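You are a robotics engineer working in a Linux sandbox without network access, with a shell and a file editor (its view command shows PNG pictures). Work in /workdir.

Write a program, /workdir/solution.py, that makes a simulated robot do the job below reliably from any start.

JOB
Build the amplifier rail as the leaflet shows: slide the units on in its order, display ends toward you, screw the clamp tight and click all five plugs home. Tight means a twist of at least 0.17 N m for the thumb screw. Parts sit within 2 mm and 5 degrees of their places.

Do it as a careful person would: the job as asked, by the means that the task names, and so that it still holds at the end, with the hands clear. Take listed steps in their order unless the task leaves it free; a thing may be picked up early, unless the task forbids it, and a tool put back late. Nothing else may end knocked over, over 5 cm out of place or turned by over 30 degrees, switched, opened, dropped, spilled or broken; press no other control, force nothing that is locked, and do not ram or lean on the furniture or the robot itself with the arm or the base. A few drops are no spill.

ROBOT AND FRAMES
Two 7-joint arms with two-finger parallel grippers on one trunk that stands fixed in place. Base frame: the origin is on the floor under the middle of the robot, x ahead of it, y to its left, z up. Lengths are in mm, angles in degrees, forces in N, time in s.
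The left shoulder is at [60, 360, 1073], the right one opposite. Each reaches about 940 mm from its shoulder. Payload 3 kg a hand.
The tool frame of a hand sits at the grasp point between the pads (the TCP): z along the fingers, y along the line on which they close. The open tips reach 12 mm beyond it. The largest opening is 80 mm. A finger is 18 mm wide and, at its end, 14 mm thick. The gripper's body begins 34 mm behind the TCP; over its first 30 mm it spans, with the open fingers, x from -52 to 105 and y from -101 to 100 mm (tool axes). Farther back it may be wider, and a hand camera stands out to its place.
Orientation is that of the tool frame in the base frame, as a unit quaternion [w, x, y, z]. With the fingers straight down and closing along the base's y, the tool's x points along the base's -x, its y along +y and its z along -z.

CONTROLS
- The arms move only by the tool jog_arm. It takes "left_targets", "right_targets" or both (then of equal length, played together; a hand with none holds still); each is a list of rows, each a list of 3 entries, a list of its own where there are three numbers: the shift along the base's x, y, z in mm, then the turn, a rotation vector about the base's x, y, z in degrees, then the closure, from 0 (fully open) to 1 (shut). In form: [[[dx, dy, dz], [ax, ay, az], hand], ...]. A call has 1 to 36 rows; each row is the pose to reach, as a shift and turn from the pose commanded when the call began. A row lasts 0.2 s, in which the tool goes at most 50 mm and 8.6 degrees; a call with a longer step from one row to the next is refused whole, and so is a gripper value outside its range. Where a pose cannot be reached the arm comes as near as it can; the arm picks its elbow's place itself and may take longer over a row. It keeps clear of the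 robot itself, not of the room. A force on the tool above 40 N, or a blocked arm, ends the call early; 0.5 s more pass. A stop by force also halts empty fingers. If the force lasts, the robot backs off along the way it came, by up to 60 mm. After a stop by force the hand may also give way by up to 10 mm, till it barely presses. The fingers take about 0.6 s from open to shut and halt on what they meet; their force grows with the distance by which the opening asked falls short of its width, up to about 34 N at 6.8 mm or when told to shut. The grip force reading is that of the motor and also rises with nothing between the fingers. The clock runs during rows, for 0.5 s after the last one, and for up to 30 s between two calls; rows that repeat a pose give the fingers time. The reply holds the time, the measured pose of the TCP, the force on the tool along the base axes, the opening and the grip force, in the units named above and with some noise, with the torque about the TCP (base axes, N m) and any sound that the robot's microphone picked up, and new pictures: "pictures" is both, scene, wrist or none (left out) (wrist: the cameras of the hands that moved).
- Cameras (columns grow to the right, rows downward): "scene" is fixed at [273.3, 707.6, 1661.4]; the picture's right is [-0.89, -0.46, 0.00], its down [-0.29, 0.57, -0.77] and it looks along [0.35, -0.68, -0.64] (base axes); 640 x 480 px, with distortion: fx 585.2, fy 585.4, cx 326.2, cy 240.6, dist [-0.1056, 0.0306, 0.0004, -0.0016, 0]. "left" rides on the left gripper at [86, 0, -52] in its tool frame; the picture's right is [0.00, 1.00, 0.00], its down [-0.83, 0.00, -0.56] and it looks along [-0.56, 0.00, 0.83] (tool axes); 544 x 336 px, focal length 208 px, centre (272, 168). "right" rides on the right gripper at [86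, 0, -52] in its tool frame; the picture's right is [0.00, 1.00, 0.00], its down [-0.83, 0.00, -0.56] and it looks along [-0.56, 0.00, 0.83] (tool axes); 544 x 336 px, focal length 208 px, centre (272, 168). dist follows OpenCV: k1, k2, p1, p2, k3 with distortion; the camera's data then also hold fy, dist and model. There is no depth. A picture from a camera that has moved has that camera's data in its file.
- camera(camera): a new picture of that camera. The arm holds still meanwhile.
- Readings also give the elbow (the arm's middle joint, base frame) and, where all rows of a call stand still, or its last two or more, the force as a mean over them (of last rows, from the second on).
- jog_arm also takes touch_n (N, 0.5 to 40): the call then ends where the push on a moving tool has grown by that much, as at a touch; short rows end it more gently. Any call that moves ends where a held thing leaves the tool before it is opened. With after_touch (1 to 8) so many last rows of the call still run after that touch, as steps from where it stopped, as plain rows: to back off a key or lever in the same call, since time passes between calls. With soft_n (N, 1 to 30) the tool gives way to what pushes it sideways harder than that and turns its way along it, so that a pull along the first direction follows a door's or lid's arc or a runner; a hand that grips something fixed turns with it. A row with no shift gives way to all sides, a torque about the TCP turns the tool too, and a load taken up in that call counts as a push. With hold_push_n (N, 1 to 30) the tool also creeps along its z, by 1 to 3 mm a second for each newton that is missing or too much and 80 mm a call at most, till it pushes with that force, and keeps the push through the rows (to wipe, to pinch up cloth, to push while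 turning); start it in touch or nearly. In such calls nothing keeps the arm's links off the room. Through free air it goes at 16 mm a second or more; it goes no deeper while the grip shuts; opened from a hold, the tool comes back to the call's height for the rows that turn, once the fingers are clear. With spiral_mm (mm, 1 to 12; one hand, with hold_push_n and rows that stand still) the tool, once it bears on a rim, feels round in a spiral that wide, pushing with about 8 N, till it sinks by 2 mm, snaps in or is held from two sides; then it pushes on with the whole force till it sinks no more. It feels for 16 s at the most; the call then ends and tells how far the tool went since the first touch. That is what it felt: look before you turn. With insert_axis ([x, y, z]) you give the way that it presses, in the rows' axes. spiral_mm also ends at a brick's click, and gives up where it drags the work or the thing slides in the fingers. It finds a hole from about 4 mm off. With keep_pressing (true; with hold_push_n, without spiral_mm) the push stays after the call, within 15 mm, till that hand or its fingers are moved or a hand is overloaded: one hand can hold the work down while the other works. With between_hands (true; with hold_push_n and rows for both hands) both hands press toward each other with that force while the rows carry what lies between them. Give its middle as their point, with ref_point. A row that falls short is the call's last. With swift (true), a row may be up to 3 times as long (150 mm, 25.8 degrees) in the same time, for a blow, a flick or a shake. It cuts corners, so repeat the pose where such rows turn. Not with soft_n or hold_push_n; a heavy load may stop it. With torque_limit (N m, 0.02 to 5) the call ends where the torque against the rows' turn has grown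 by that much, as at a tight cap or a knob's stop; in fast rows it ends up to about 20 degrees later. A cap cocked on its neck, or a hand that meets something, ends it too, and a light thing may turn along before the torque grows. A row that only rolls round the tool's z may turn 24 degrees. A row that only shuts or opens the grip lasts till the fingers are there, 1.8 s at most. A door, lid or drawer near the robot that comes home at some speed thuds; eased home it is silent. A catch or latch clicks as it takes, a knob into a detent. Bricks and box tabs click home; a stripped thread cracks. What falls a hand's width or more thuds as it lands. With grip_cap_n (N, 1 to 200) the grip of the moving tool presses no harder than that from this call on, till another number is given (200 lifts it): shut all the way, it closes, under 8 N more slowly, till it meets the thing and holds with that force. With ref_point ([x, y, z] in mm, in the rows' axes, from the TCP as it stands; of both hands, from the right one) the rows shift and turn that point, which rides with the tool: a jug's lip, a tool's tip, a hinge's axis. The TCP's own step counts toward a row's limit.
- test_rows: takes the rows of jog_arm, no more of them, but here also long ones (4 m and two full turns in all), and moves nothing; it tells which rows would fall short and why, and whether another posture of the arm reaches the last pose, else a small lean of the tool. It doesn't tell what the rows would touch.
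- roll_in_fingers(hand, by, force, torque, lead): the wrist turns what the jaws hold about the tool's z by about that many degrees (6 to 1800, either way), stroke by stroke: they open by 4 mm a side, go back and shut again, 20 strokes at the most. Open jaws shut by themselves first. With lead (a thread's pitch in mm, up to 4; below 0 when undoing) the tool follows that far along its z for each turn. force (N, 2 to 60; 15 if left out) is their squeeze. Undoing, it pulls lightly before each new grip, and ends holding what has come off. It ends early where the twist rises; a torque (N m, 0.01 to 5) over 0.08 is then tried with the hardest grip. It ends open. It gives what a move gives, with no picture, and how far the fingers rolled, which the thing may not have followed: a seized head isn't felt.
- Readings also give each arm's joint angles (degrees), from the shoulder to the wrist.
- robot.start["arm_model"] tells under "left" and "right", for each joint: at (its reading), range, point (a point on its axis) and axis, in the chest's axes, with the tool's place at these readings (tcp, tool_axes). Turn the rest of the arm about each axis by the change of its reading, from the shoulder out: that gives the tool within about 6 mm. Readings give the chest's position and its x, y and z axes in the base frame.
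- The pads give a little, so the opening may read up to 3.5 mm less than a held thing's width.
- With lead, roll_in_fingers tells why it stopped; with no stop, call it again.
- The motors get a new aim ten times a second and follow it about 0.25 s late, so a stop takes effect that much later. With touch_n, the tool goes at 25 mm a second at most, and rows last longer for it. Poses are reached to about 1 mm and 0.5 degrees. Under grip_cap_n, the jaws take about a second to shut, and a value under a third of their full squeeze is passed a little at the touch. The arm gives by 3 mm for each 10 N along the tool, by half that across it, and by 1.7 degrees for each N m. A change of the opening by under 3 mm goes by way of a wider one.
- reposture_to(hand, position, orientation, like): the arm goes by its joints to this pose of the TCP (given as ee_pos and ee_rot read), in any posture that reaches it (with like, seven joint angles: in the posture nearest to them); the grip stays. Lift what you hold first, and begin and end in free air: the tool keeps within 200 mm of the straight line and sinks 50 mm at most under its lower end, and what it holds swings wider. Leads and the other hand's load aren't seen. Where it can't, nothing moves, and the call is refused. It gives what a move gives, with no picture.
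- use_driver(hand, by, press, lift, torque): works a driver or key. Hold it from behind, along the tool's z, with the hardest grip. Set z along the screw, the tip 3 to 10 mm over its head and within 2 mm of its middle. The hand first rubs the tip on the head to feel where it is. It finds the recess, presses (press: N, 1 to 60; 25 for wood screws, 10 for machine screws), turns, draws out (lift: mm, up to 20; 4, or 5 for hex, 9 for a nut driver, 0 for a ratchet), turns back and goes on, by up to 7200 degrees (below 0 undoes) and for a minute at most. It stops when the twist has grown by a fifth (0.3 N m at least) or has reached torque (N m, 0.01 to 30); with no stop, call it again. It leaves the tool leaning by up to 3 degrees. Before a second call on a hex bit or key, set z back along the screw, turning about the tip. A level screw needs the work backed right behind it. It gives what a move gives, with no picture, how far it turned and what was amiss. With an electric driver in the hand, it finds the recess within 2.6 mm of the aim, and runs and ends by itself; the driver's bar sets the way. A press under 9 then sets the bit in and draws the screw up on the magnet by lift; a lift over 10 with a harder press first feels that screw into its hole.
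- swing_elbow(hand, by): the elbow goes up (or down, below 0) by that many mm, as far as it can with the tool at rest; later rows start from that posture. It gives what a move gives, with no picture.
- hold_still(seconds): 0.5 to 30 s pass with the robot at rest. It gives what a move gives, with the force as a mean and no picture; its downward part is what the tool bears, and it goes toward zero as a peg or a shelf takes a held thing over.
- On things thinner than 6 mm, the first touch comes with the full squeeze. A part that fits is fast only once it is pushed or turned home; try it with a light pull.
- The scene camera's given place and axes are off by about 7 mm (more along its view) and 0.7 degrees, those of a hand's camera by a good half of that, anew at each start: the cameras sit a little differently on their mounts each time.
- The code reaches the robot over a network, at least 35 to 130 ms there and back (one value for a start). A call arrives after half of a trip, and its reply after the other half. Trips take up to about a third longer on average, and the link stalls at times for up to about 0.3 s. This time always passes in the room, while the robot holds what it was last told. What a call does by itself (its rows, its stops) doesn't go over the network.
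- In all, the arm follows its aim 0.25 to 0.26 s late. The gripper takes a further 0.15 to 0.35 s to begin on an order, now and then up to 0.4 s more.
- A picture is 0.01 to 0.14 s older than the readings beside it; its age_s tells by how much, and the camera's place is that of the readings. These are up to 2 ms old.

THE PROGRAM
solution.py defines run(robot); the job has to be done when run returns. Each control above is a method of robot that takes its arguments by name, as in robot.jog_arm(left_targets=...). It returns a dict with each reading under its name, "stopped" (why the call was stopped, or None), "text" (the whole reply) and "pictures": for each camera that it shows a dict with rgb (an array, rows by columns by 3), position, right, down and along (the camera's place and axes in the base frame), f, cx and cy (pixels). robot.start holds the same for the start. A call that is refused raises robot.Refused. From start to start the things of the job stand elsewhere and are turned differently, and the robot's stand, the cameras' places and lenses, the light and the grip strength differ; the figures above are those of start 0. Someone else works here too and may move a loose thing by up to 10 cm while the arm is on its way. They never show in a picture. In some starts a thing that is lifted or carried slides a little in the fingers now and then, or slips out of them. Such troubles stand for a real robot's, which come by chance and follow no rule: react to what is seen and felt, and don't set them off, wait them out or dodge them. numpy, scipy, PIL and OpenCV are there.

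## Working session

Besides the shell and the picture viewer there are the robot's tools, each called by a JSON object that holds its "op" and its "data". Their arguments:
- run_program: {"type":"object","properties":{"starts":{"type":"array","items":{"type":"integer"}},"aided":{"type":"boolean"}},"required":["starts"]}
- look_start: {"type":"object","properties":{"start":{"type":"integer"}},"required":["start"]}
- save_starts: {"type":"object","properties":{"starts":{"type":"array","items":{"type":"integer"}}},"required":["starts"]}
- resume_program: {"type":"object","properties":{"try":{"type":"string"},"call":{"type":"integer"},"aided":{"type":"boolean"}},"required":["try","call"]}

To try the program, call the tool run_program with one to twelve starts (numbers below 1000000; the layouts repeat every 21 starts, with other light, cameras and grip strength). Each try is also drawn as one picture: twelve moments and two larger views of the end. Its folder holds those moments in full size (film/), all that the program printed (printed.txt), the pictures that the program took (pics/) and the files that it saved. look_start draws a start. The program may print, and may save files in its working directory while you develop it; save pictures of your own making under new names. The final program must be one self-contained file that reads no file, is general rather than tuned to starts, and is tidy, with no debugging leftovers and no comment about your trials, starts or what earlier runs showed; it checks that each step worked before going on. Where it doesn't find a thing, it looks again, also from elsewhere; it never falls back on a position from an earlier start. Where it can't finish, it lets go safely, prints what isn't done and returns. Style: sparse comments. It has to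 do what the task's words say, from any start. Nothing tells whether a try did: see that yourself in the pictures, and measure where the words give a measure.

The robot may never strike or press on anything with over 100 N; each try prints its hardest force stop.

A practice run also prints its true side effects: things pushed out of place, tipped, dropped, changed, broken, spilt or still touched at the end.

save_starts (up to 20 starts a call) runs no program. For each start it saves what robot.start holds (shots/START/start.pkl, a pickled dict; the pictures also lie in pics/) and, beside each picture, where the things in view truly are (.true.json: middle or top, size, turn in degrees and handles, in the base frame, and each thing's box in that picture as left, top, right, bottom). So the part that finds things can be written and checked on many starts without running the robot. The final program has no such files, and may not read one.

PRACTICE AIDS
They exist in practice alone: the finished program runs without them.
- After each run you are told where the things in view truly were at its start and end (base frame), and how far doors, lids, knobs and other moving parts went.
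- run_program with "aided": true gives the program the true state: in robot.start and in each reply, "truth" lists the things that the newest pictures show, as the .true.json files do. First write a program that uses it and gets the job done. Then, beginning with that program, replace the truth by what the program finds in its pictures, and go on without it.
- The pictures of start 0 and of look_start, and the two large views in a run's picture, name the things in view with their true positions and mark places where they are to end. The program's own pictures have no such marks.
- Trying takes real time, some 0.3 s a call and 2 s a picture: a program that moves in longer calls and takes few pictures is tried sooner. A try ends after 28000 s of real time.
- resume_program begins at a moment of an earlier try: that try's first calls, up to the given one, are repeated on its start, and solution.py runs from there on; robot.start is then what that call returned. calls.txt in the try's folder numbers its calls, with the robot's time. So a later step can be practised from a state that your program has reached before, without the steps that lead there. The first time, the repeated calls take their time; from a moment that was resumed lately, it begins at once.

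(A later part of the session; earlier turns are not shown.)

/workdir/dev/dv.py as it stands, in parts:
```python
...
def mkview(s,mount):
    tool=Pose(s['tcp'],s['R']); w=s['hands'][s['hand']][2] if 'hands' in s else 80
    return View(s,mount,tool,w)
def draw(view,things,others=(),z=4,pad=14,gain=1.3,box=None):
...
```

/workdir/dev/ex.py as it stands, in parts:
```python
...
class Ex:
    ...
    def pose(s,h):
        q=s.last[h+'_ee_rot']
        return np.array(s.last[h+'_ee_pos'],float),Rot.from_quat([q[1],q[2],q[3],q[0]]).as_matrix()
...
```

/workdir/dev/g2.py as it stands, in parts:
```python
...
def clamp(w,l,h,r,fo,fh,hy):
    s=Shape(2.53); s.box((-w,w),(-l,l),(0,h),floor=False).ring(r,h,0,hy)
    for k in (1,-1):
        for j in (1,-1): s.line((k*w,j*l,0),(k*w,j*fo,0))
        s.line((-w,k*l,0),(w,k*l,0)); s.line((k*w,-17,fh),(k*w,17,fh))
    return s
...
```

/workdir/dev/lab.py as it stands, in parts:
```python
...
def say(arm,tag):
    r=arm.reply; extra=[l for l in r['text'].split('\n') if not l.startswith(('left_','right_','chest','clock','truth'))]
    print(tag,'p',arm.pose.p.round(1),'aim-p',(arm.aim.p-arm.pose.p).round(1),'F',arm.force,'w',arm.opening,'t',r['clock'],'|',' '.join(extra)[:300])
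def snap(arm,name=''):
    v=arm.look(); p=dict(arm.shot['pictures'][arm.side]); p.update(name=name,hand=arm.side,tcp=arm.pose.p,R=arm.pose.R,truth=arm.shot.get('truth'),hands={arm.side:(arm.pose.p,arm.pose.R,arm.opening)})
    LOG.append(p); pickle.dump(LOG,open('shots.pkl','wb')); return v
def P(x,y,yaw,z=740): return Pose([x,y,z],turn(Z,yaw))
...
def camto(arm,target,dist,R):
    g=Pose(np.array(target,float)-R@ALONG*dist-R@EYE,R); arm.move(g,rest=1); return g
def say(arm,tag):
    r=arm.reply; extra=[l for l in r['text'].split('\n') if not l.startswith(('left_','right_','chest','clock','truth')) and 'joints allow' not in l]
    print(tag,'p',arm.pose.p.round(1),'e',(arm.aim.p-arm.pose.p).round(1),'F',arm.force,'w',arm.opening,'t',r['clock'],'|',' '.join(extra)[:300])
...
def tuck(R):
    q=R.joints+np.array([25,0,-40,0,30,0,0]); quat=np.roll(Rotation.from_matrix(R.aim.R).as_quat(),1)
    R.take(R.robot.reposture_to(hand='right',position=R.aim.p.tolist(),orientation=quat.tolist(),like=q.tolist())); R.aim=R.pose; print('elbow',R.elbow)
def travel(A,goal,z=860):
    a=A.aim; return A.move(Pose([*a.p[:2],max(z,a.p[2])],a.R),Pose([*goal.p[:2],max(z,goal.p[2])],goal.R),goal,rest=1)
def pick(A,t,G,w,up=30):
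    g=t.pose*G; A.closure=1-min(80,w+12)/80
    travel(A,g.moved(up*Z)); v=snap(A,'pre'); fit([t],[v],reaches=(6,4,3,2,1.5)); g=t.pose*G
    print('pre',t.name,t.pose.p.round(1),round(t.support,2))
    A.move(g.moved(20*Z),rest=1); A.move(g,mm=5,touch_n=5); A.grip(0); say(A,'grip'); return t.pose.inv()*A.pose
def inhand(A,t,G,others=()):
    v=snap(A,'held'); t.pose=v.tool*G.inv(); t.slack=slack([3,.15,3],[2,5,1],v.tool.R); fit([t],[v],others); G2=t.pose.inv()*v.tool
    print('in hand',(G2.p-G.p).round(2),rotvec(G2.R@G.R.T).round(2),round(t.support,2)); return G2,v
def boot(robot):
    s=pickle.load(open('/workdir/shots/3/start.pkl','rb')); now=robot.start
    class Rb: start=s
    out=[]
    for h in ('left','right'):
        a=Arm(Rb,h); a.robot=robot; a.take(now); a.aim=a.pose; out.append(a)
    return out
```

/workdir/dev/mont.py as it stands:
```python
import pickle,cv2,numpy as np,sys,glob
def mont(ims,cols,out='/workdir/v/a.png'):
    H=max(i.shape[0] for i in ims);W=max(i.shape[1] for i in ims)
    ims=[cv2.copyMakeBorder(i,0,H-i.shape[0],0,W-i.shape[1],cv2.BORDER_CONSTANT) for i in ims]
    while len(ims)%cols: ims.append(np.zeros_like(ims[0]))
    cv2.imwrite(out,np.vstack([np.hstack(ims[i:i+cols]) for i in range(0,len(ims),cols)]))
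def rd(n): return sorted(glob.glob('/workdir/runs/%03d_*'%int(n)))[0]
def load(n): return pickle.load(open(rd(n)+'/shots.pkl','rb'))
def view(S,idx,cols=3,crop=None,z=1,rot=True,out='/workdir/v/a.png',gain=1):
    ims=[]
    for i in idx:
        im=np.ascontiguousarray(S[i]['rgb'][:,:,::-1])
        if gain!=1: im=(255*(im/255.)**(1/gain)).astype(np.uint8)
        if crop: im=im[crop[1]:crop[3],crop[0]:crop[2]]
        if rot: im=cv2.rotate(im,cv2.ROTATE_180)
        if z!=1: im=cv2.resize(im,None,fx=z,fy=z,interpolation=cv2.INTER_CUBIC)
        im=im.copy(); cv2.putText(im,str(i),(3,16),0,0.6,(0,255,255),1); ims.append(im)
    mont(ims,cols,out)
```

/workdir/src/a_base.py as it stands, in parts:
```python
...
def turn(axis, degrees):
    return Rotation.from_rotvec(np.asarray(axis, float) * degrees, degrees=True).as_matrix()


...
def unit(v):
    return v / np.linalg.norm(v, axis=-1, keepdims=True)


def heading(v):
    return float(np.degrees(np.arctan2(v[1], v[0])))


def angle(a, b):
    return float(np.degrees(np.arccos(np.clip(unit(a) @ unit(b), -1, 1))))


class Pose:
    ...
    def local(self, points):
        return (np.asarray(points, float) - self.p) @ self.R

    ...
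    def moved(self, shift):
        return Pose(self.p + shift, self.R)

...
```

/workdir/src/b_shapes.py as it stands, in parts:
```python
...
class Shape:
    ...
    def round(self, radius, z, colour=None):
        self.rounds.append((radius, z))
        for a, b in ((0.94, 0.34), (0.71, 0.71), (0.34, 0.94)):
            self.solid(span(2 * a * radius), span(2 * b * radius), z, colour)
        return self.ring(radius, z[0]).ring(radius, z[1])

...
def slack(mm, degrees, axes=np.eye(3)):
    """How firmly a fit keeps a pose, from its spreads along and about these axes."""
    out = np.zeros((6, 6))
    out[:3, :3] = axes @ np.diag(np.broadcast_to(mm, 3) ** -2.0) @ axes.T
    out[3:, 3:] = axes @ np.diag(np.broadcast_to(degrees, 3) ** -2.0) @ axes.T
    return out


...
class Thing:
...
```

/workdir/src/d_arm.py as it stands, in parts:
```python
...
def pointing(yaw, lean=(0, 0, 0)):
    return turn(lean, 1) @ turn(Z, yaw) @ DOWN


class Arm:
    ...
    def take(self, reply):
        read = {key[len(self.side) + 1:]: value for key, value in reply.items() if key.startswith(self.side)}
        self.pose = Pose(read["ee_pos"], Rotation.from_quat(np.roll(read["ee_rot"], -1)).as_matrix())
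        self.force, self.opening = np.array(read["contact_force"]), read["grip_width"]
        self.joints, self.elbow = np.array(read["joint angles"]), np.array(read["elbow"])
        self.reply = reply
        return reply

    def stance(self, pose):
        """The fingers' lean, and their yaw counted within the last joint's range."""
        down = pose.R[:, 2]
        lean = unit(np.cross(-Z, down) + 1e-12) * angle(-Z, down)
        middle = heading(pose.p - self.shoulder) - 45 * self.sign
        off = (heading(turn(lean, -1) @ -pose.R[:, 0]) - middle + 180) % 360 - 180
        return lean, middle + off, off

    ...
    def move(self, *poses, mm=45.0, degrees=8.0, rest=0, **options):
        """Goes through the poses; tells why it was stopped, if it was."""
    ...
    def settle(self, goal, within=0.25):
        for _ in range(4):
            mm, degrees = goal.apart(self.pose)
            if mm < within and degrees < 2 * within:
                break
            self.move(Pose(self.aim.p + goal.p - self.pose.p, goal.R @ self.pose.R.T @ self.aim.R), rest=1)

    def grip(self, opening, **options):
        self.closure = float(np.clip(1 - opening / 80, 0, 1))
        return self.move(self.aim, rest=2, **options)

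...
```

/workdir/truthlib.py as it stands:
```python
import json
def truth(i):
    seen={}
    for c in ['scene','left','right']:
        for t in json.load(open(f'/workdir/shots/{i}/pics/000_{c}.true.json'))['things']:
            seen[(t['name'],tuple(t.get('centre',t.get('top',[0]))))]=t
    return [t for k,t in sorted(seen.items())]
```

View /workdir/runs/015_start3/film.png

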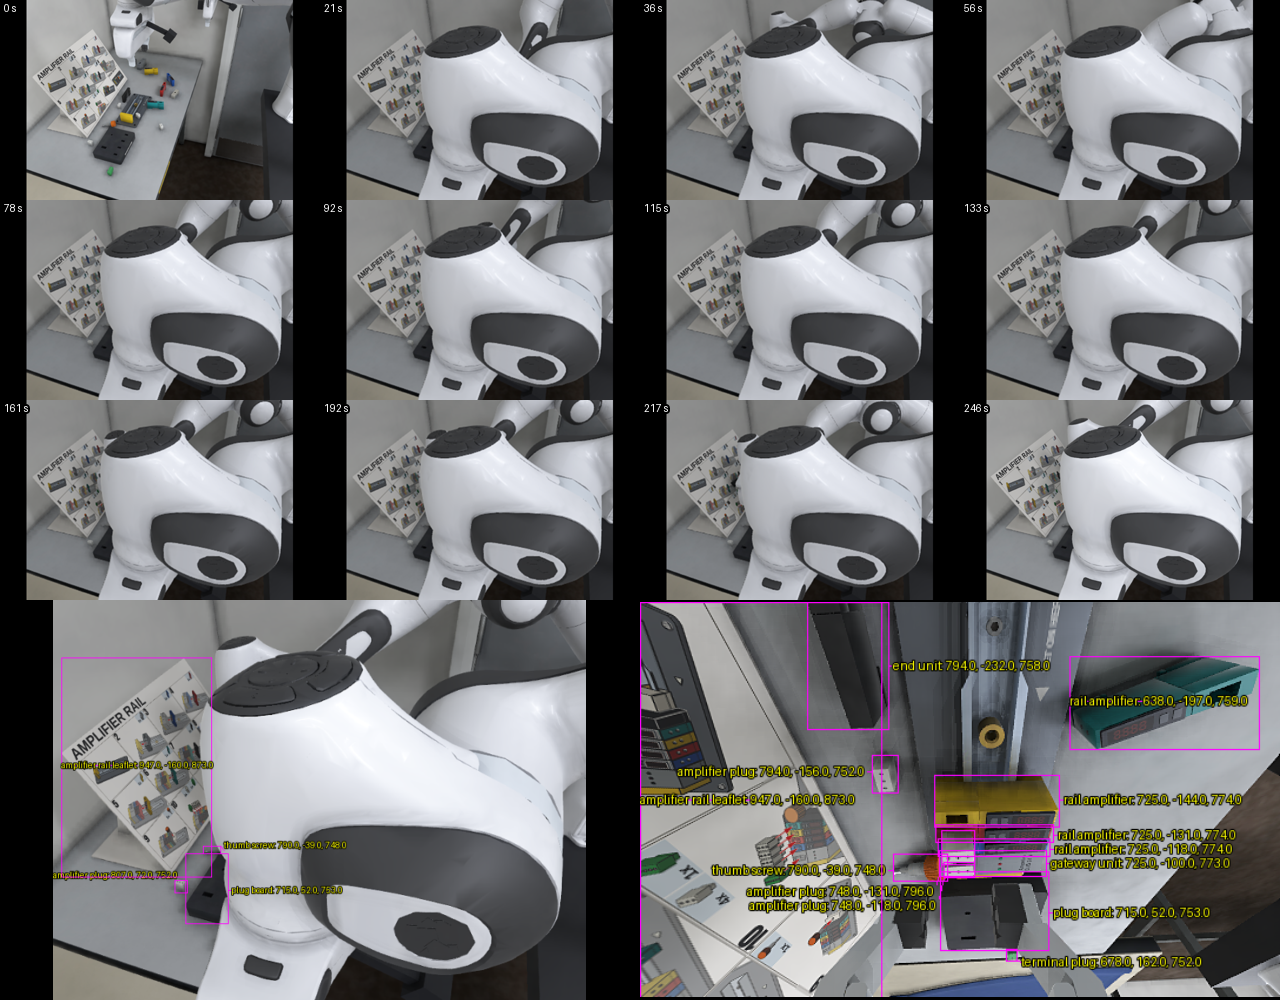

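```bash
cd /workdir
cat > solution.py <<'EOF'
import sys; sys.path[:0]=['/workdir/dev','/workdir']
from lab import *
def run(robot):
    L,R=Arm(robot,'left'),Arm(robot,'right')
    L.move(Pose([350,500,1000],DOWN))
    R.mount[:]=[.44,-2.55,.71,.05,-.15,.03]
    rail=Thing('rail',RAIL,P(724.9,-86.9,-89.94))
    seat=lambda x,z=0: rail.pose*Pose([x,0,FLANGE-SLOT+z])
    R.move(Pose([600,-300,950],DOWN)); tuck(R)
    camto(R,[790,-39,750],150,pointing(0)); v=snap(R,'screw')
    best=None
    for yaw in range(-180,180,10):
        M=turn(Z,yaw)@turn(Y,78); t=Thing('s',SHAPES['screw'],Pose(np.array([790,-39,748])-M[:,2]*29,M))
        fit([t],[v],[rail],reaches=(5,3,2))
        if best is None or t.support>best.support: best=t
    t=best; t.slack=slack([3,3,1],[2,2,5]); fit([t],[v],[rail]); print(t.pose.p,t.pose([0,0,51]),angle(t.pose.R[:,2],Z),t.support)
    def grasp(t,lean,up):
        yaw=heading(t.pose.R[:,2])+180
        return Pose(t.pose([0,0,51])+up*Z,turn(Z,yaw)@turn(Y,-lean)@pointing(0 if lean==0 else 180))
    G=t.pose.inv()*grasp(t,0,1.5)
    G=pick(R,t,G,24)
    M=turn(Z,180)@turn(Y,78); goal=Pose([640,-20,743.2],M); goal=Pose([660,-120,743.2],M).moved([-40,90,0])
    if travel(R,goal.moved(8*Z)*G): say(R,'lost'); return
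    G,v=inhand(R,t,G); R.move(goal.moved(-3*Z)*G,mm=1,touch_n=2); say(R,'laid'); R.grip(36); t.pose=R.pose*G.inv(); R.move(R.aim.moved(40*Z),mm=10)
    v=snap(R,'laid'); t.slack=slack([3,3,1],[2,2,5]); fit([t],[v],[rail]); print(t.pose.p,t.pose([0,0,51]),angle(t.pose.R[:,2],Z),t.support); screw=t
    t=Thing('clamp',SHAPES['clamp'],P(579,-313,168))
    G=pick(R,t,Pose([3,0,17],pointing(0)),50)
    if travel(R,seat(146,12)*G): say(R,'lost'); return
    G,v=inhand(R,t,G,[rail]); R.move(seat(146,-3)*G,mm=1,touch_n=2); say(R,'set'); z=rail.pose.local((R.pose*G.inv()).p)[2]-14.6; print(z)
    R.move(seat(146,z)*G); R.move(seat(BOSS,z)*G,mm=4,touch_n=10); R.settle(seat(BOSS,z)*G); say(R,'there'); R.grip(58); R.move(R.aim.moved(45*Z),mm=20)
    v=snap(R,'clamp'); t.pose=seat(BOSS); t.slack=slack(2,3); fit([t],[v],[rail]); print('  seen',rail.pose.local(t.pose.p).round(2),t.support); clamp=t
    t=screw; g=grasp(t,45,3.5); R.closure=1-40/80
    travel(R,g.moved(30*Z)); say(R,'over'); v=snap(R,'pre'); fit([t],[v],[rail]); g=grasp(t,45,3.5); print(t.pose([0,0,51]),t.support)
    R.move(g,mm=3,touch_n=4); say(R,'down'); R.grip(0); say(R,'grip'); G=t.pose.inv()*R.pose
    hole=lambda z,a: Pose(clamp.pose([0,0,20+z]),turn(Z,a))
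    a=min(range(0,360,5),key=lambda a:(hole(0,a)*G).R[:,2]@unit(np.array([-1,-1,0.])))
    if travel(R,hole(15,a)*G,900): say(R,'lost'); return
    G,v=inhand(R,t,G,[rail,clamp]); R.move(hole(3,a)*G,rest=1); snap(R,'near'); print(R.stance(R.pose))
    for z in (1,-1,-3,-6,-9,-12,-14,-15,-16,-17):
        s=R.move(hole(z,a)*G,mm=1,rest=2); say(R,'z %d'%z)
        if R.force[2]>5: break
    snap(R,'in'); R.grip(36); R.move(R.aim.moved(-R.aim.R[:,2]*30+10*Z),mm=10); snap(R,'left')
    top=Pose(clamp.pose([0,0,60]),pointing(90))
    travel(R,top.moved(30*Z)); v=snap(R,'top'); t.pose=hole(-15,0); t.slack=slack([1,1,4],2); fit([t],[v],[rail,clamp]); print('standing',rail.pose.local(t.pose.p),angle(t.pose.R[:,2],Z),t.support)
    R.move(Pose(t.pose([0,0,55]),top.R),mm=5,touch_n=4); say(R,'on head')
    for k in range(4):
        R.take(robot.roll_in_fingers(hand='right',by=900,force=15,torque=0.25,lead=1.0)); R.aim=R.pose; say(R,'roll'); v=snap(R,'rolled')
        t.slack=slack([1,1,4],2); fit([t],[v],[rail,clamp]); print('tip',rail.pose.local(t.pose.p),t.support,R.stance(R.pose)[1])
EOF
```

```text
(no output)
```

{"op": "run_program", "data": {"starts": [3], "aided": true}}

```text
start 3: the program ran to its end; ended at 114 s after 69 calls; force stops 0; side effects: none; picture: runs/016_start3/film.png
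truly, at the start (base frame, mm): gateway unit middle [826.0, -518.0, 758.0], turned -6.0 degrees; rail amplifier middle [630.0, -412.0, 759.0], turned -140.0 degrees; rail amplifier middle [642.0, -323.0, 759.0], turned -178.0 degrees; rail amplifier middle [750.0, -460.0, 759.0], turned 111.0 degrees; rail amplifier middle [639.0, -201.0, 759.0], turned 101.0 degrees; end unit middle [794.0, -232.0, 758.0], turned -179.0 degrees; end clamp middle [579.0, -313.0, 750.0], turned 168.0 degrees; terminal plug middle [678.0, 162.0, 752.0], turned -177.0 degrees; amplifier plug middle [794.0, -156.0, 752.0], turned 0.0 degrees; amplifier plug middle [577.0, -85.0, 752.0], turned -143.0 degrees; amplifier plug middle [807.0, 72.0, 752.0], turned -90.0 degrees; amplifier plug middle [688.0, -114.0, 758.0], turned -109.0 degrees; thumb screw middle [790.0, -39.0, 748.0], turned -72.0 degrees; plug board middle [715.0, 52.0, 753.0], turned -90.0 degrees; amplifier rail leaflet middle [941.0, -160.0, 873.0], turned -88.0 degrees
truly, at the end (base frame, mm): gateway unit middle [826.0, -518.0, 758.0], turned -6.0 degrees; rail amplifier middle [630.0, -412.0, 759.0], turned -140.0 degrees; rail amplifier middle [642.0, -323.0, 759.0], turned -178.0 degrees; rail amplifier middle [750.0, -460.0, 759.0], turned 111.0 degrees; rail amplifier middle [639.0, -201.0, 759.0], turned 101.0 degrees; end unit middle [794.0, -232.0, 758.0], turned -179.0 degrees; end clamp middle [725.0, -178.0, 765.0], turned -90.0 degrees; terminal plug middle [678.0, 162.0, 752.0], turned -177.0 degrees; amplifier plug middle [794.0, -156.0, 752.0], turned 0.0 degrees; amplifier plug middle [577.0, -85.0, 752.0], turned -143.0 degrees; amplifier plug middle [807.0, 72.0, 752.0], turned -90.0 degrees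; amplifier plug middle [688.0, -114.0, 758.0], turned -109.0 degrees; thumb screw middle [789.0, -28.0, 749.0], turned -64.0 degrees; amplifier rail leaflet middle [941.0, -160.0, 873.0], turned -88.0 degrees; plug board middle [717.0, 51.0, 753.0], turned -90.0 degrees; blue work shorts middle [673.0, 615.0, 743.0]
.2] F [-0.4  0.5  0. ] w 40.4 t 70.6 | 
[568.82831945 -28.93515252 750.80975031] 0.06815884157785086
down p [567.5 -29.1 755.2] e [0. 0. 0.] F [0.1 0.5 0. ] w 40.4 t 73.7 | stopped in row 10 (right hand): the force on the tool changed by as much as was asked; the commanded pose now lies on the row's line, as far along as the tool got
grip p [567.5 -29.1 755.2] e [0. 0. 0.] F [-1.  -0.8  1. ] w 0.0 t 75.3 | 
in hand [ 0.02 -0.74  0.15] [ 0.75 -0.38  0.33] 0.2
(array([ 23.39546426, -22.91316902,   0.        ]), 44.32332719761108, -15.761424326188148)
z 1 p [ 724.  -180.9  828.9] e [-1.  -0.2 -0.2] F [-0.3 -0.7 -0.1] w 0.0 t 83.8 | 
z -1 p [ 724.1 -181.   827.6] e [-1.2 -0.1 -0.9] F [ 0.3  0.5 -0.2] w 0.0 t 85.2 | 
z -3 p [ 724.1 -181.3  824.8] e [-1.2  0.3 -0.1] F [-0.5  1.4 -0.8] w 0.0 t 86.5 | 
z -6 p [ 724.5 -181.6  822.1] e [-1.6  0.6 -0.4] F [0.4 0.2 0. ] w 0.0 t 88.3 | 
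z -9 p [ 724.  -181.1  818.6] e [-1.1  0.1  0.1] F [ 0.4 -1.  -0.4] w 0.0 t 90.0 | 
z -12 p [ 724.3 -181.   816.1] e [-1.4  0.  -0.4] F [ 0.5  0.  -0.2] w 0.0 t 91.6 | 
z -14 p [ 724.2 -181.2  813.6] e [-1.3  0.3  0.1] F [0.2 0.  0.3] w 0.0 t 93.2 | 
z -15 p [ 724.3 -181.   812.6] e [-1.4  0.1  0.1] F [ 0.2  0.2 -0.9] w 0.0 t 94.3 | 
z -16 p [ 724.3 -181.   812.6] e [-1.4  0.1 -0.9] F [-0.4  0.5  0.3] w 0.0 t 95.5 | 
z -17 p [ 724.2 -181.2  810.4] e [-1.3  0.3  0.3] F [ 0.1  0.8 -0.4] w 0.0 t 96.7 | 
standing [90.68880367  0.37689106 17.3944709 ] 0.6430542186243289 0.30258627555418427
on head p [ 726.2 -177.7  812.9] e [-1.4  0.3 -0.5] F [-0.3 -0.4 -0.5] w 36.0 t 104.6 | 
roll p [ 726.2 -177.7  813.1] e [0. 0. 0.] F [-0.2 -0.5 -0.2] w 0.3 t 107.9 | fingers rolled: 0.0 strokes: 0 stopped: the jaws are shut, and hold nothing
tip [90.87717978  0.03651951 18.19547055] 0.27483011824917497 90.12199439614854
roll p [ 726.2 -177.7  813.1] e [0. 0. 0.] F [-0.2 -0.3  0. ] w 0.3 t 110.0 | fingers rolled: 0.0 strokes: 0 stopped: the jaws are shut, and hold nothing
tip [91.09568195  0.18463771 18.30119474] 0.2775989693503889 90.12723090590504
roll p [ 726.2 -177.7  813.1] e [0. 0. 0.] F [ 0.7 -0.2 -0.2] w 0.3 t 112.2 | fingers rolled: 0.0 strokes: 0 stopped: the jaws are shut, and hold nothing
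tip [91.32132722  0.2588771  18.56503757] 0.2794238293830773 90.12562399551399
roll p [ 726.3 -177.7  813.1] e [0. 0. 0.] F [-0.1  0.   0.1] w 0.3 t 114.4 | fingers rolled: 0.0 strokes: 0 stopped: the jaws are shut, and hold nothing
tip [91.59124757  0.26661075 18.61062299] 0.271068464234465 90.12275918885727
```

```bash
cd /workdir; head -14 runs/016_start3/printed.txt | cut -c1-160; cd dev;  python -c "
from mont import *
S=load(16); print([(i,s['name']) for i,s in enumerate(S)])
view(S,[0,1,2,3],2,z=1.3,gain=1.2)
"
```

```text
elbow [ 182.2 -318.8 1368.2]
[817.97634246 -28.29311993 741.88616196] [771.27368976 -46.15481657 751.92717904] 78.64527399887777 0.7538371176721066
pre s [818.3 -27.8 741.8] 0.64
grip p [771.8 -45.2 778.3] e [ 1.   0.2 -0.5] F [-0.2  0.3  2. ] w 0.0 t 17.9 | 
in hand [0.86 0.02 0.33] [-0.01  0.62 -0.01] 0.03
laid p [569.6 -30.6 776.4] e [0.6 0.6 0.1] F [-0.6  1.2  0.1] w 0.0 t 23.5 | 
[619.14041292 -31.18893011 739.80192278] [569.32222611 -30.89568508 750.71348868] 77.64593330155783 3.042626834913123e-05
pre clamp [ 578.4 -312.5  740. ] 0.63
grip p [ 573.7 -312.1  757. ] e [ 1.7  0.3 -0. ] F [ 0.1  0.3 -0.1] w 49.6 t 38.0 | 
in hand [-0.65 -0.03  2.17] [ 0.26  1.16 -0.14] 0.63
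set p [ 724.5 -237.4  774.4] e [0. 0. 0.] F [ 0.6  1.  -0.2] w 49.4 t 50.1 | stopped in row 11 (right hand): the force on the tool changed by as much as was ask
0.6239565600981454
there p [ 725.2 -183.   773.9] e [1.1 0.9 4.3] F [ 0.8 -2.7 -9.7] w 49.4 t 58.2 | 
  seen [90.83  0.33 14.29] 0.8491208921484381
[(0, 'screw'), (1, 'pre'), (2, 'held'), (3, 'laid'), (4, 'pre'), (5, 'held'), (6, 'clamp'), (7, 'pre'), (8, 'held'), (9, 'near'), (10, 'in'), (11, 'left'), (12, 'top'), (13, 'rolled'), (14, 'rolled'), (15, 'rolled'), (16, 'rolled')]
```

View /workdir/v/a.png

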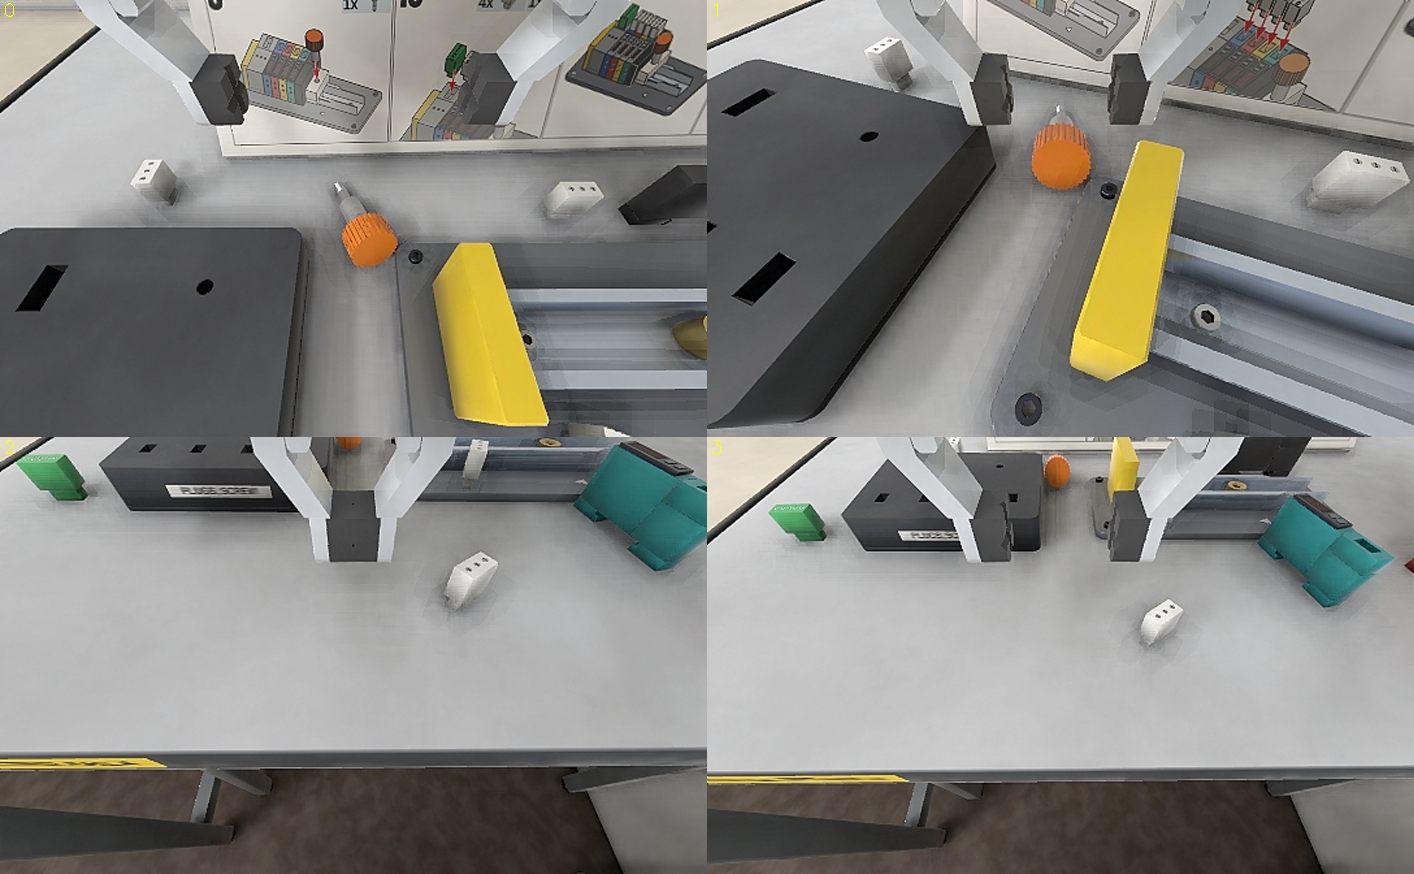

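```bash
cd /workdir/dev;  python -c "
from dv import *
S=load(16); m=np.array([.44,-2.55,.71,.05,-.15,.03])
rail=Thing('rail',RAIL,Pose([724.9,-86.9,740],turn(Z,-89.94)))
v=mkview(S[5],m); G=Pose([4.6,0,17],pointing(0))
t=Thing('c',SHAPES['clamp'],v.tool*G.inv(),slack([3,.15,3],[2,5,1],v.tool.R)); a=draw(v,[t],z=5,pad=30); fit([t],[v],[rail]); print((t.pose.inv()*v.tool).p,t.support)
b=draw(v,[t],z=5,pad=30)
v=mkview(S[6],m); t.pose=rail.pose*Pose([91,0,15]); t.slack=slack(2,3); fit([t],[v],[rail]); c=draw(v,[t],z=5,pad=30)
mont([a,b,c],2)
"
```

```text
[ 3.60530303 -0.1882976  19.45133689] 0.6294637388419093
```

View /workdir/v/a.png

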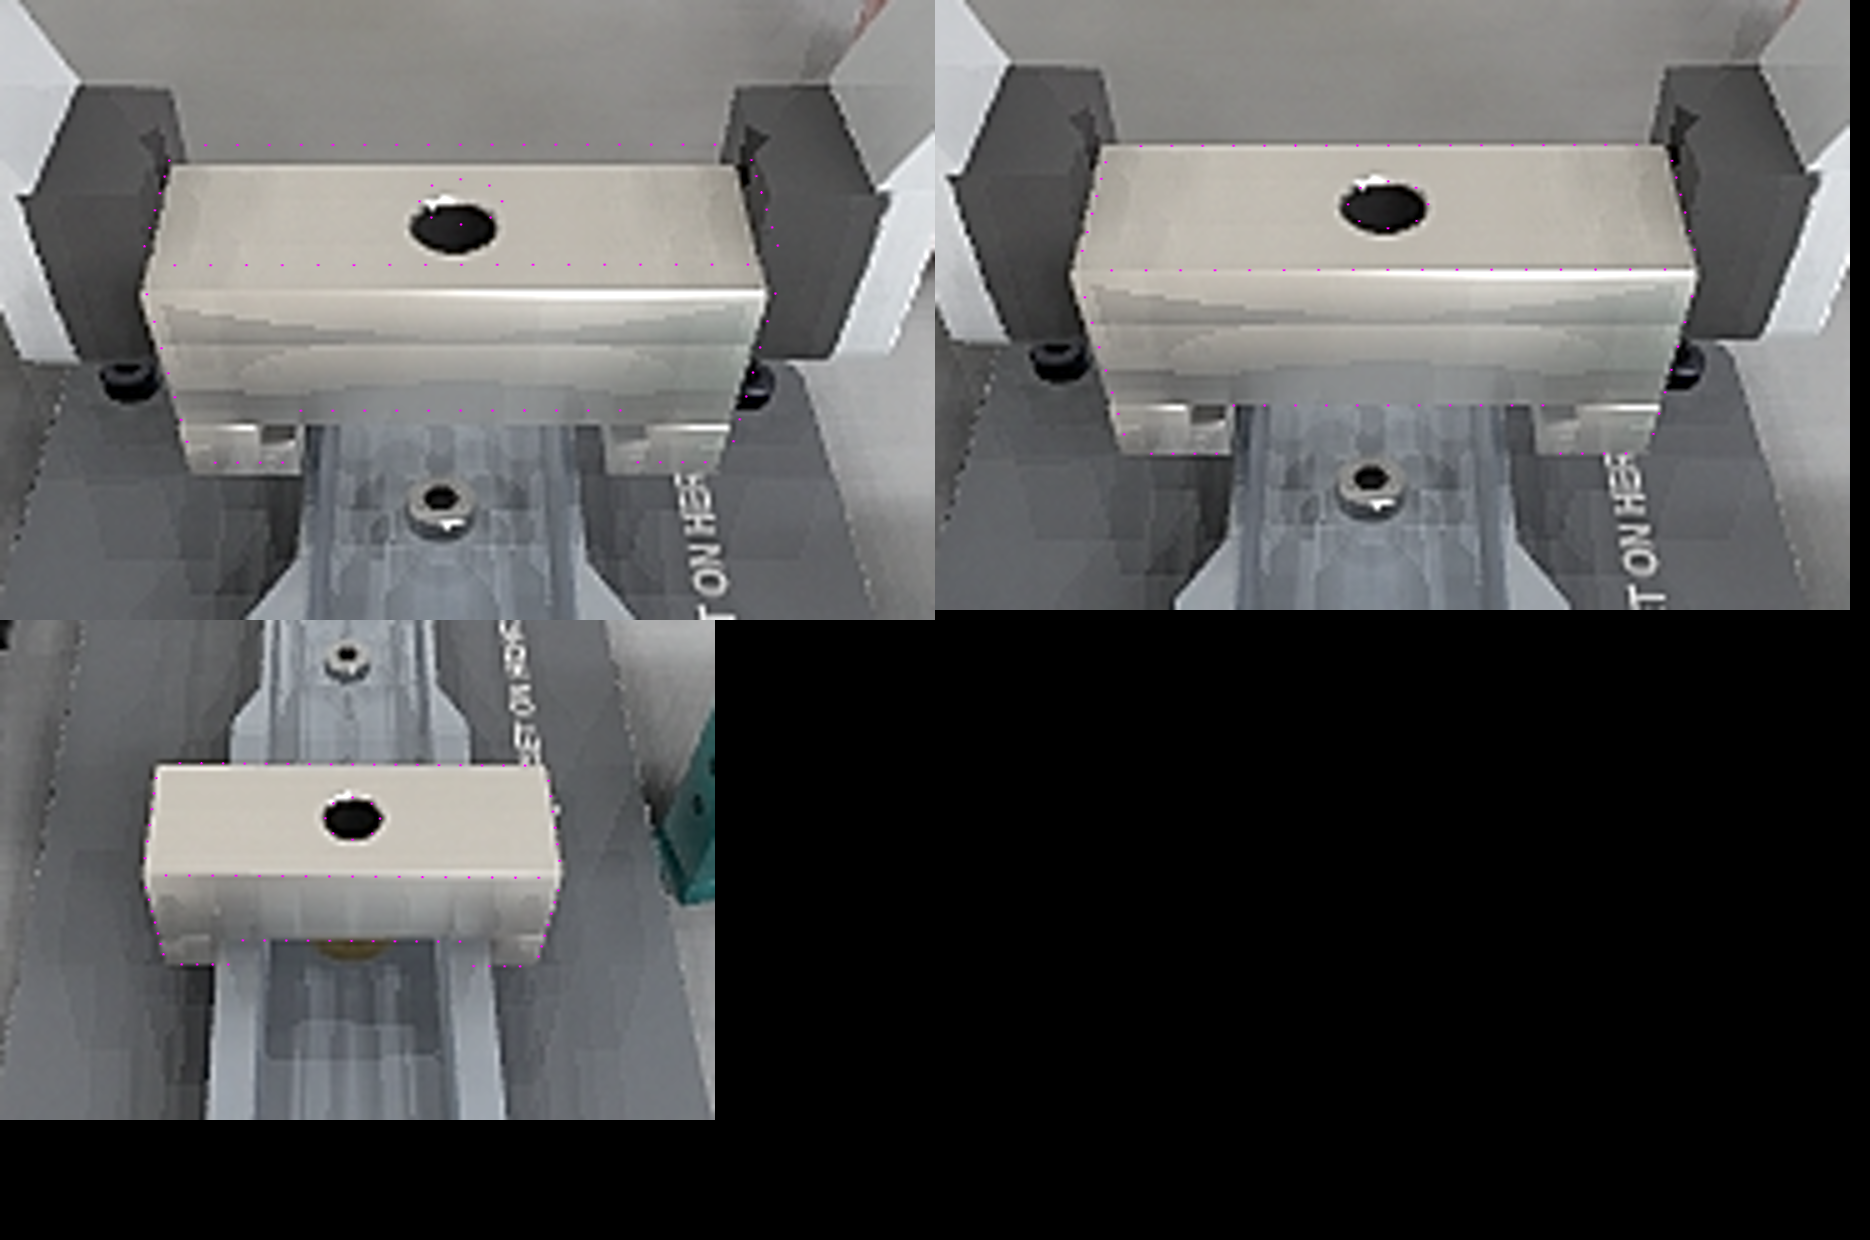

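```bash
cd /workdir; python - <<'EOF'
s=open('solution.py').read()
s=s.replace("G=t.pose.inv()*grasp(t,0,1.5)\n    G=pick(R,t,G,24)","G=t.pose.inv()*Pose(t.pose([0,0,29])+5*Z,grasp(t,0,0).R)\n    G=pick(R,t,G,10)\n    if R.opening<5: return")
s=s.replace("R.move(seat(BOSS,z)*G,mm=4,touch_n=10); R.settle(seat(BOSS,z)*G); say(R,'there')","R.move(seat(110,z)*G,mm=4,touch_n=10); G,v=inhand(R,t,G,[rail]); R.move(R.aim.moved(rail.pose.R[:,0]*(BOSS-rail.pose.local(t.pose.p)[0])),mm=3); say(R,'there')")
open('solution.py','w').write(s)
EOF
```

```text
(no output)
```

{"op": "run_program", "data": {"starts": [3], "aided": true}}

```text
start 3: the program ran to its end; ended at 74 s after 39 calls; force stops 0; side effects: none; picture: runs/017_start3/film.png
truly, at the start (base frame, mm): gateway unit middle [826.0, -518.0, 758.0], turned -6.0 degrees; rail amplifier middle [630.0, -412.0, 759.0], turned -140.0 degrees; rail amplifier middle [642.0, -323.0, 759.0], turned -178.0 degrees; rail amplifier middle [750.0, -460.0, 759.0], turned 111.0 degrees; rail amplifier middle [639.0, -201.0, 759.0], turned 101.0 degrees; end unit middle [794.0, -232.0, 758.0], turned -179.0 degrees; end clamp middle [579.0, -313.0, 750.0], turned 168.0 degrees; terminal plug middle [678.0, 162.0, 752.0], turned -177.0 degrees; amplifier plug middle [794.0, -156.0, 752.0], turned 0.0 degrees; amplifier plug middle [577.0, -85.0, 752.0], turned -143.0 degrees; amplifier plug middle [807.0, 72.0, 752.0], turned -90.0 degrees; amplifier plug middle [688.0, -114.0, 758.0], turned -109.0 degrees; thumb screw middle [790.0, -39.0, 748.0], turned -72.0 degrees; plug board middle [715.0, 52.0, 753.0], turned -90.0 degrees; amplifier rail leaflet middle [941.0, -160.0, 873.0], turned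 -88.0 degrees
truly, at the end (base frame, mm): gateway unit middle [826.0, -518.0, 758.0], turned -6.0 degrees; rail amplifier middle [630.0, -412.0, 759.0], turned -140.0 degrees; rail amplifier middle [642.0, -323.0, 759.0], turned -178.0 degrees; rail amplifier middle [750.0, -460.0, 759.0], turned 111.0 degrees; rail amplifier middle [639.0, -201.0, 759.0], turned 101.0 degrees; end unit middle [794.0, -232.0, 758.0], turned -179.0 degrees; end clamp middle [725.0, -177.0, 765.0], turned -89.0 degrees; terminal plug middle [678.0, 162.0, 752.0], turned -177.0 degrees; amplifier plug middle [794.0, -156.0, 752.0], turned 0.0 degrees; amplifier plug middle [577.0, -85.0, 752.0], turned -143.0 degrees; amplifier plug middle [807.0, 72.0, 752.0], turned -90.0 degrees; amplifier plug middle [688.0, -114.0, 758.0], turned -109.0 degrees; thumb screw middle [582.0, -9.0, 749.0], turned 62.0 degrees; plug board middle [715.0, 52.0, 753.0], turned -90.0 degrees; amplifier rail leaflet middle [941.0, -160.0, 873.0], turned -88.0 degrees; blue work shorts middle [673.0, 615.0, 743.0]
elbow [ 181.5 -318.9 1369.6]
[818.18810546 -27.71076288 742.19319299] [771.49312332 -45.55057388 752.30851734] 78.56011441447843 0.727209076030077
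pre s [817.8 -28.3 742.1] 0.66
grip p [790.7 -38.1 753.5] e [ 0.5 -0.2 -0.5] F [0.5 0.2 0. ] w 10.5 t 18.2 | 
in hand [-0.03  0.59 -0.53] [-0.97  0.93 -0.57] 0.63
laid p [592.  -30.3 753.9] e [0. 0. 0.] F [-0.2  1.1  0.5] w 10.5 t 24.4 | stopped in row 12 (right hand): the force on the tool changed by as much as was asked; the commanded pose now lies on the row's line, as far along as the tool got
[621.15596798 -29.6690638  741.77562701] [571.12786616 -29.58727228 751.68432716] 78.79685254024835 0.6562952834243341
pre clamp [ 577.8 -312.2  740. ] 0.76
grip p [ 574.1 -311.8  756.9] e [0.7 0.2 0.1] F [ 0.2  0.2 -0.1] w 49.6 t 38.0 | 
in hand [-1.8  -0.16  1.11] [ 0.27 -0.68  0.5 ] 0.64
set p [ 725.2 -234.3  772. ] e [0. 0. 0.] F [-0.1  0.5  0.9] w 49.6 t 50.9 | stopped in row 15 (right hand): the force on the tool changed by as much as was asked; the commanded pose now lies on the row's line, as far along as the tool got
-0.6088964143158133
in hand [-0.02 -0.08  0.01] [0.1  0.03 0.25] 0.62
there p [ 724.8 -182.4  772.2] e [0.4 0.9 0.2] F [ 1.9 -2.3 -3. ] w 49.6 t 55.9 | 
  seen [93.12  0.04 14.92] 0.3257864286122741
over p [571.1 -30.9 784.3] e [0.  1.3 0.9] F [-0.1  0.5  0.4] w 39.6 t 68.0 | 
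[569.55392131 -30.07671794 751.9971133 ] 0.7649603314542005
down p [569.6 -31.1 755.4] e [-0.   1.   0.1] F [ 0.1 -0.3 -0.3] w 39.6 t 70.6 | 
grip p [569.6 -31.1 755.3] e [-0.   1.   0.2] F [-0.5  0.4  0.1] w 22.6 t 72.0 | 
lost p [586.8 -49.  900.2] e [0. 0. 0.] F [ 1.6 -1.   0.2] w 0.1 t 74.0 | stopped in row 8 (right hand): the held thing left the tool; the commanded pose is now the measured one
```

```bash
cd /workdir; tail -4 runs/017_start3/calls.txt; cp solution.py dev/exp17.py; cat > solution.py <<'EOF'
import sys; sys.path[:0]=['/workdir/dev','/workdir']
from lab import *
def run(robot):
    L,R=boot(robot); R.closure=1
    R.mount[:]=[.44,-2.55,.71,.05,-.15,.03]
    rail=Thing('rail',RAIL,P(724.9,-86.9,-89.94))
    say(R,'resumed')
    M=turn(Z,180)@turn(Y,78.6); t=Thing('s',SHAPES['screw'],Pose(np.array([569.55,-30.08,752])-M[:,2]*51,M))
    G=t.pose.inv()*R.pose; G,v=inhand(R,t,G)
    for k in range(3):
        s=R.move(R.aim.moved(40*Z),mm=10); say(R,'lift')
        if s: return
        G,v=inhand(R,t,G)
    clamp=Thing('clamp',SHAPES['clamp'],rail.pose*Pose([90.5,0,15]),slack([.3,3,.3],1))
    hole=lambda z,a: Pose(clamp.pose([0,0,20+z]),turn(Z,a))
    a=min(range(0,360,5),key=lambda a:(hole(0,a)*G).R[:,2]@unit(np.array([-1,-1,0.])))
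    if travel(R,hole(12,a)*G,880): say(R,'lost'); return
    G,v=inhand(R,t,G,[rail,clamp]); fit([clamp],[v],[rail,t]); print(rail.pose.local(clamp.pose.p),clamp.support); R.move(hole(3,a)*G,rest=1); snap(R,'near'); print(R.stance(R.pose))
    for z in (1,-1,-3,-6,-9,-12):
        s=R.move(hole(z,a)*G,mm=1,rest=2); say(R,'z %d'%z)
        if R.force[2]>5: break
    clamp.pose=rail.pose*Pose([BOSS,0,15]); R.move(hole(z,a)*G,mm=1,rest=2); say(R,'shifted')
    for z in (-14,-15,-16,-17,-18):
        s=R.move(hole(z,a)*G,mm=1,rest=2); say(R,'z %d'%z)
        if R.force[2]>3: break
    snap(R,'in'); R.grip(36); R.move(R.aim.moved(-R.aim.R[:,2]*30+10*Z),mm=10); snap(R,'left')
    top=Pose(clamp.pose([0,0,60]),pointing(90))
    travel(R,top.moved(30*Z)); v=snap(R,'top'); t.pose=hole(-15,0); t.slack=slack([1,1,4],2); fit([t],[v],[rail,clamp]); print('standing',rail.pose.local(t.pose.p),angle(t.pose.R[:,2],Z),t.support)
    R.move(Pose(t.pose([0,0,55]),top.R),mm=5,touch_n=4); say(R,'on head')
    for k in range(4):
        R.take(robot.roll_in_fingers(hand='right',by=900,force=15,torque=0.25,lead=1.0)); R.aim=R.pose; say(R,'roll'); v=snap(R,'rolled')
        t.slack=slack([1,1,4],2); fit([t],[v],[rail,clamp]); print('tip',rail.pose.local(t.pose.p),t.support,R.stance(R.pose)[1])
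EOF
```

```text
36 68.0 s camera
37 70.6 s jog_arm
38 72.0 s jog_arm
39 74.0 s jog_arm
```

{"op": "resume_program", "data": {"try": "017_start3", "call": 38, "aided": true}}

```text
start 3: the program ran to its end; ended at 74 s after 4 calls; force stops 0; side effects: none; picture: runs/018_start3/film.png
truly, at the start (base frame, mm): gateway unit middle [826.0, -518.0, 758.0], turned -6.0 degrees; rail amplifier middle [630.0, -412.0, 759.0], turned -140.0 degrees; rail amplifier middle [642.0, -323.0, 759.0], turned -178.0 degrees; rail amplifier middle [750.0, -460.0, 759.0], turned 111.0 degrees; rail amplifier middle [639.0, -201.0, 759.0], turned 101.0 degrees; end unit middle [794.0, -232.0, 758.0], turned -179.0 degrees; end clamp middle [579.0, -313.0, 750.0], turned 168.0 degrees; terminal plug middle [678.0, 162.0, 752.0], turned -177.0 degrees; amplifier plug middle [794.0, -156.0, 752.0], turned 0.0 degrees; amplifier plug middle [577.0, -85.0, 752.0], turned -143.0 degrees; amplifier plug middle [807.0, 72.0, 752.0], turned -90.0 degrees; amplifier plug middle [688.0, -114.0, 758.0], turned -109.0 degrees; thumb screw middle [790.0, -39.0, 748.0], turned -72.0 degrees; plug board middle [715.0, 52.0, 753.0], turned -90.0 degrees; amplifier rail leaflet middle [941.0, -160.0, 873.0], turned -88.0 degrees
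truly, at the end (base frame, mm): gateway unit middle [826.0, -518.0, 758.0], turned -6.0 degrees; rail amplifier middle [630.0, -412.0, 759.0], turned -140.0 degrees; rail amplifier middle [642.0, -323.0, 759.0], turned -178.0 degrees; rail amplifier middle [750.0, -460.0, 759.0], turned 111.0 degrees; rail amplifier middle [639.0, -201.0, 759.0], turned 101.0 degrees; end unit middle [794.0, -232.0, 758.0], turned -179.0 degrees; end clamp middle [725.0, -177.0, 765.0], turned -90.0 degrees; terminal plug middle [678.0, 162.0, 752.0], turned -177.0 degrees; amplifier plug middle [794.0, -156.0, 752.0], turned 0.0 degrees; amplifier plug middle [577.0, -85.0, 752.0], turned -143.0 degrees; amplifier plug middle [807.0, 72.0, 752.0], turned -90.0 degrees; amplifier plug middle [688.0, -114.0, 758.0], turned -109.0 degrees; thumb screw middle [625.0, -20.0, 749.0], turned -86.0 degrees; plug board middle [715.0, 52.0, 753.0], turned -90.0 degrees; amplifier rail leaflet middle [941.0, -160.0, 873.0], turned -88.0 degrees; blue work shorts middle [673.0, 615.0, 743.0]
resumed p [569.8 -30.4 755.6] e [0. 0. 0.] F [-0.1  0.7  0.2] w 22.7 t 71.3 | 
in hand [ 0.55 -0.92  0.94] [ 0.98 -0.45  0.45] 0.75
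lift p [569.3 -31.  795.2] e [0.5 0.6 0.4] F [ 0.   0.8 -0.3] w 13.3 t 72.7 | 
in hand [-3.29  1.39  0.05] [-1.47 -0.28 -0.68] 0.33
lift p [570.  -31.7 805. ] e [0. 0. 0.] F [-0.3  0.8 -0.1] w 0.2 t 73.9 | stopped in row 3 (right hand): the held thing left the tool; the commanded pose is now the measured one
```

```bash
cd /workdir/dev;  python -c "
from mont import *
S=load(17); T=load(18); print([(i,s['name']) for i,s in enumerate(S)])
view([S[-1]]+T+[S[2]],range(4),2,z=3,gain=1.2,crop=(150,170,400,336))
"
```

```text
[(0, 'screw'), (1, 'pre'), (2, 'held'), (3, 'laid'), (4, 'pre'), (5, 'held'), (6, 'held'), (7, 'clamp'), (8, 'pre')]
```

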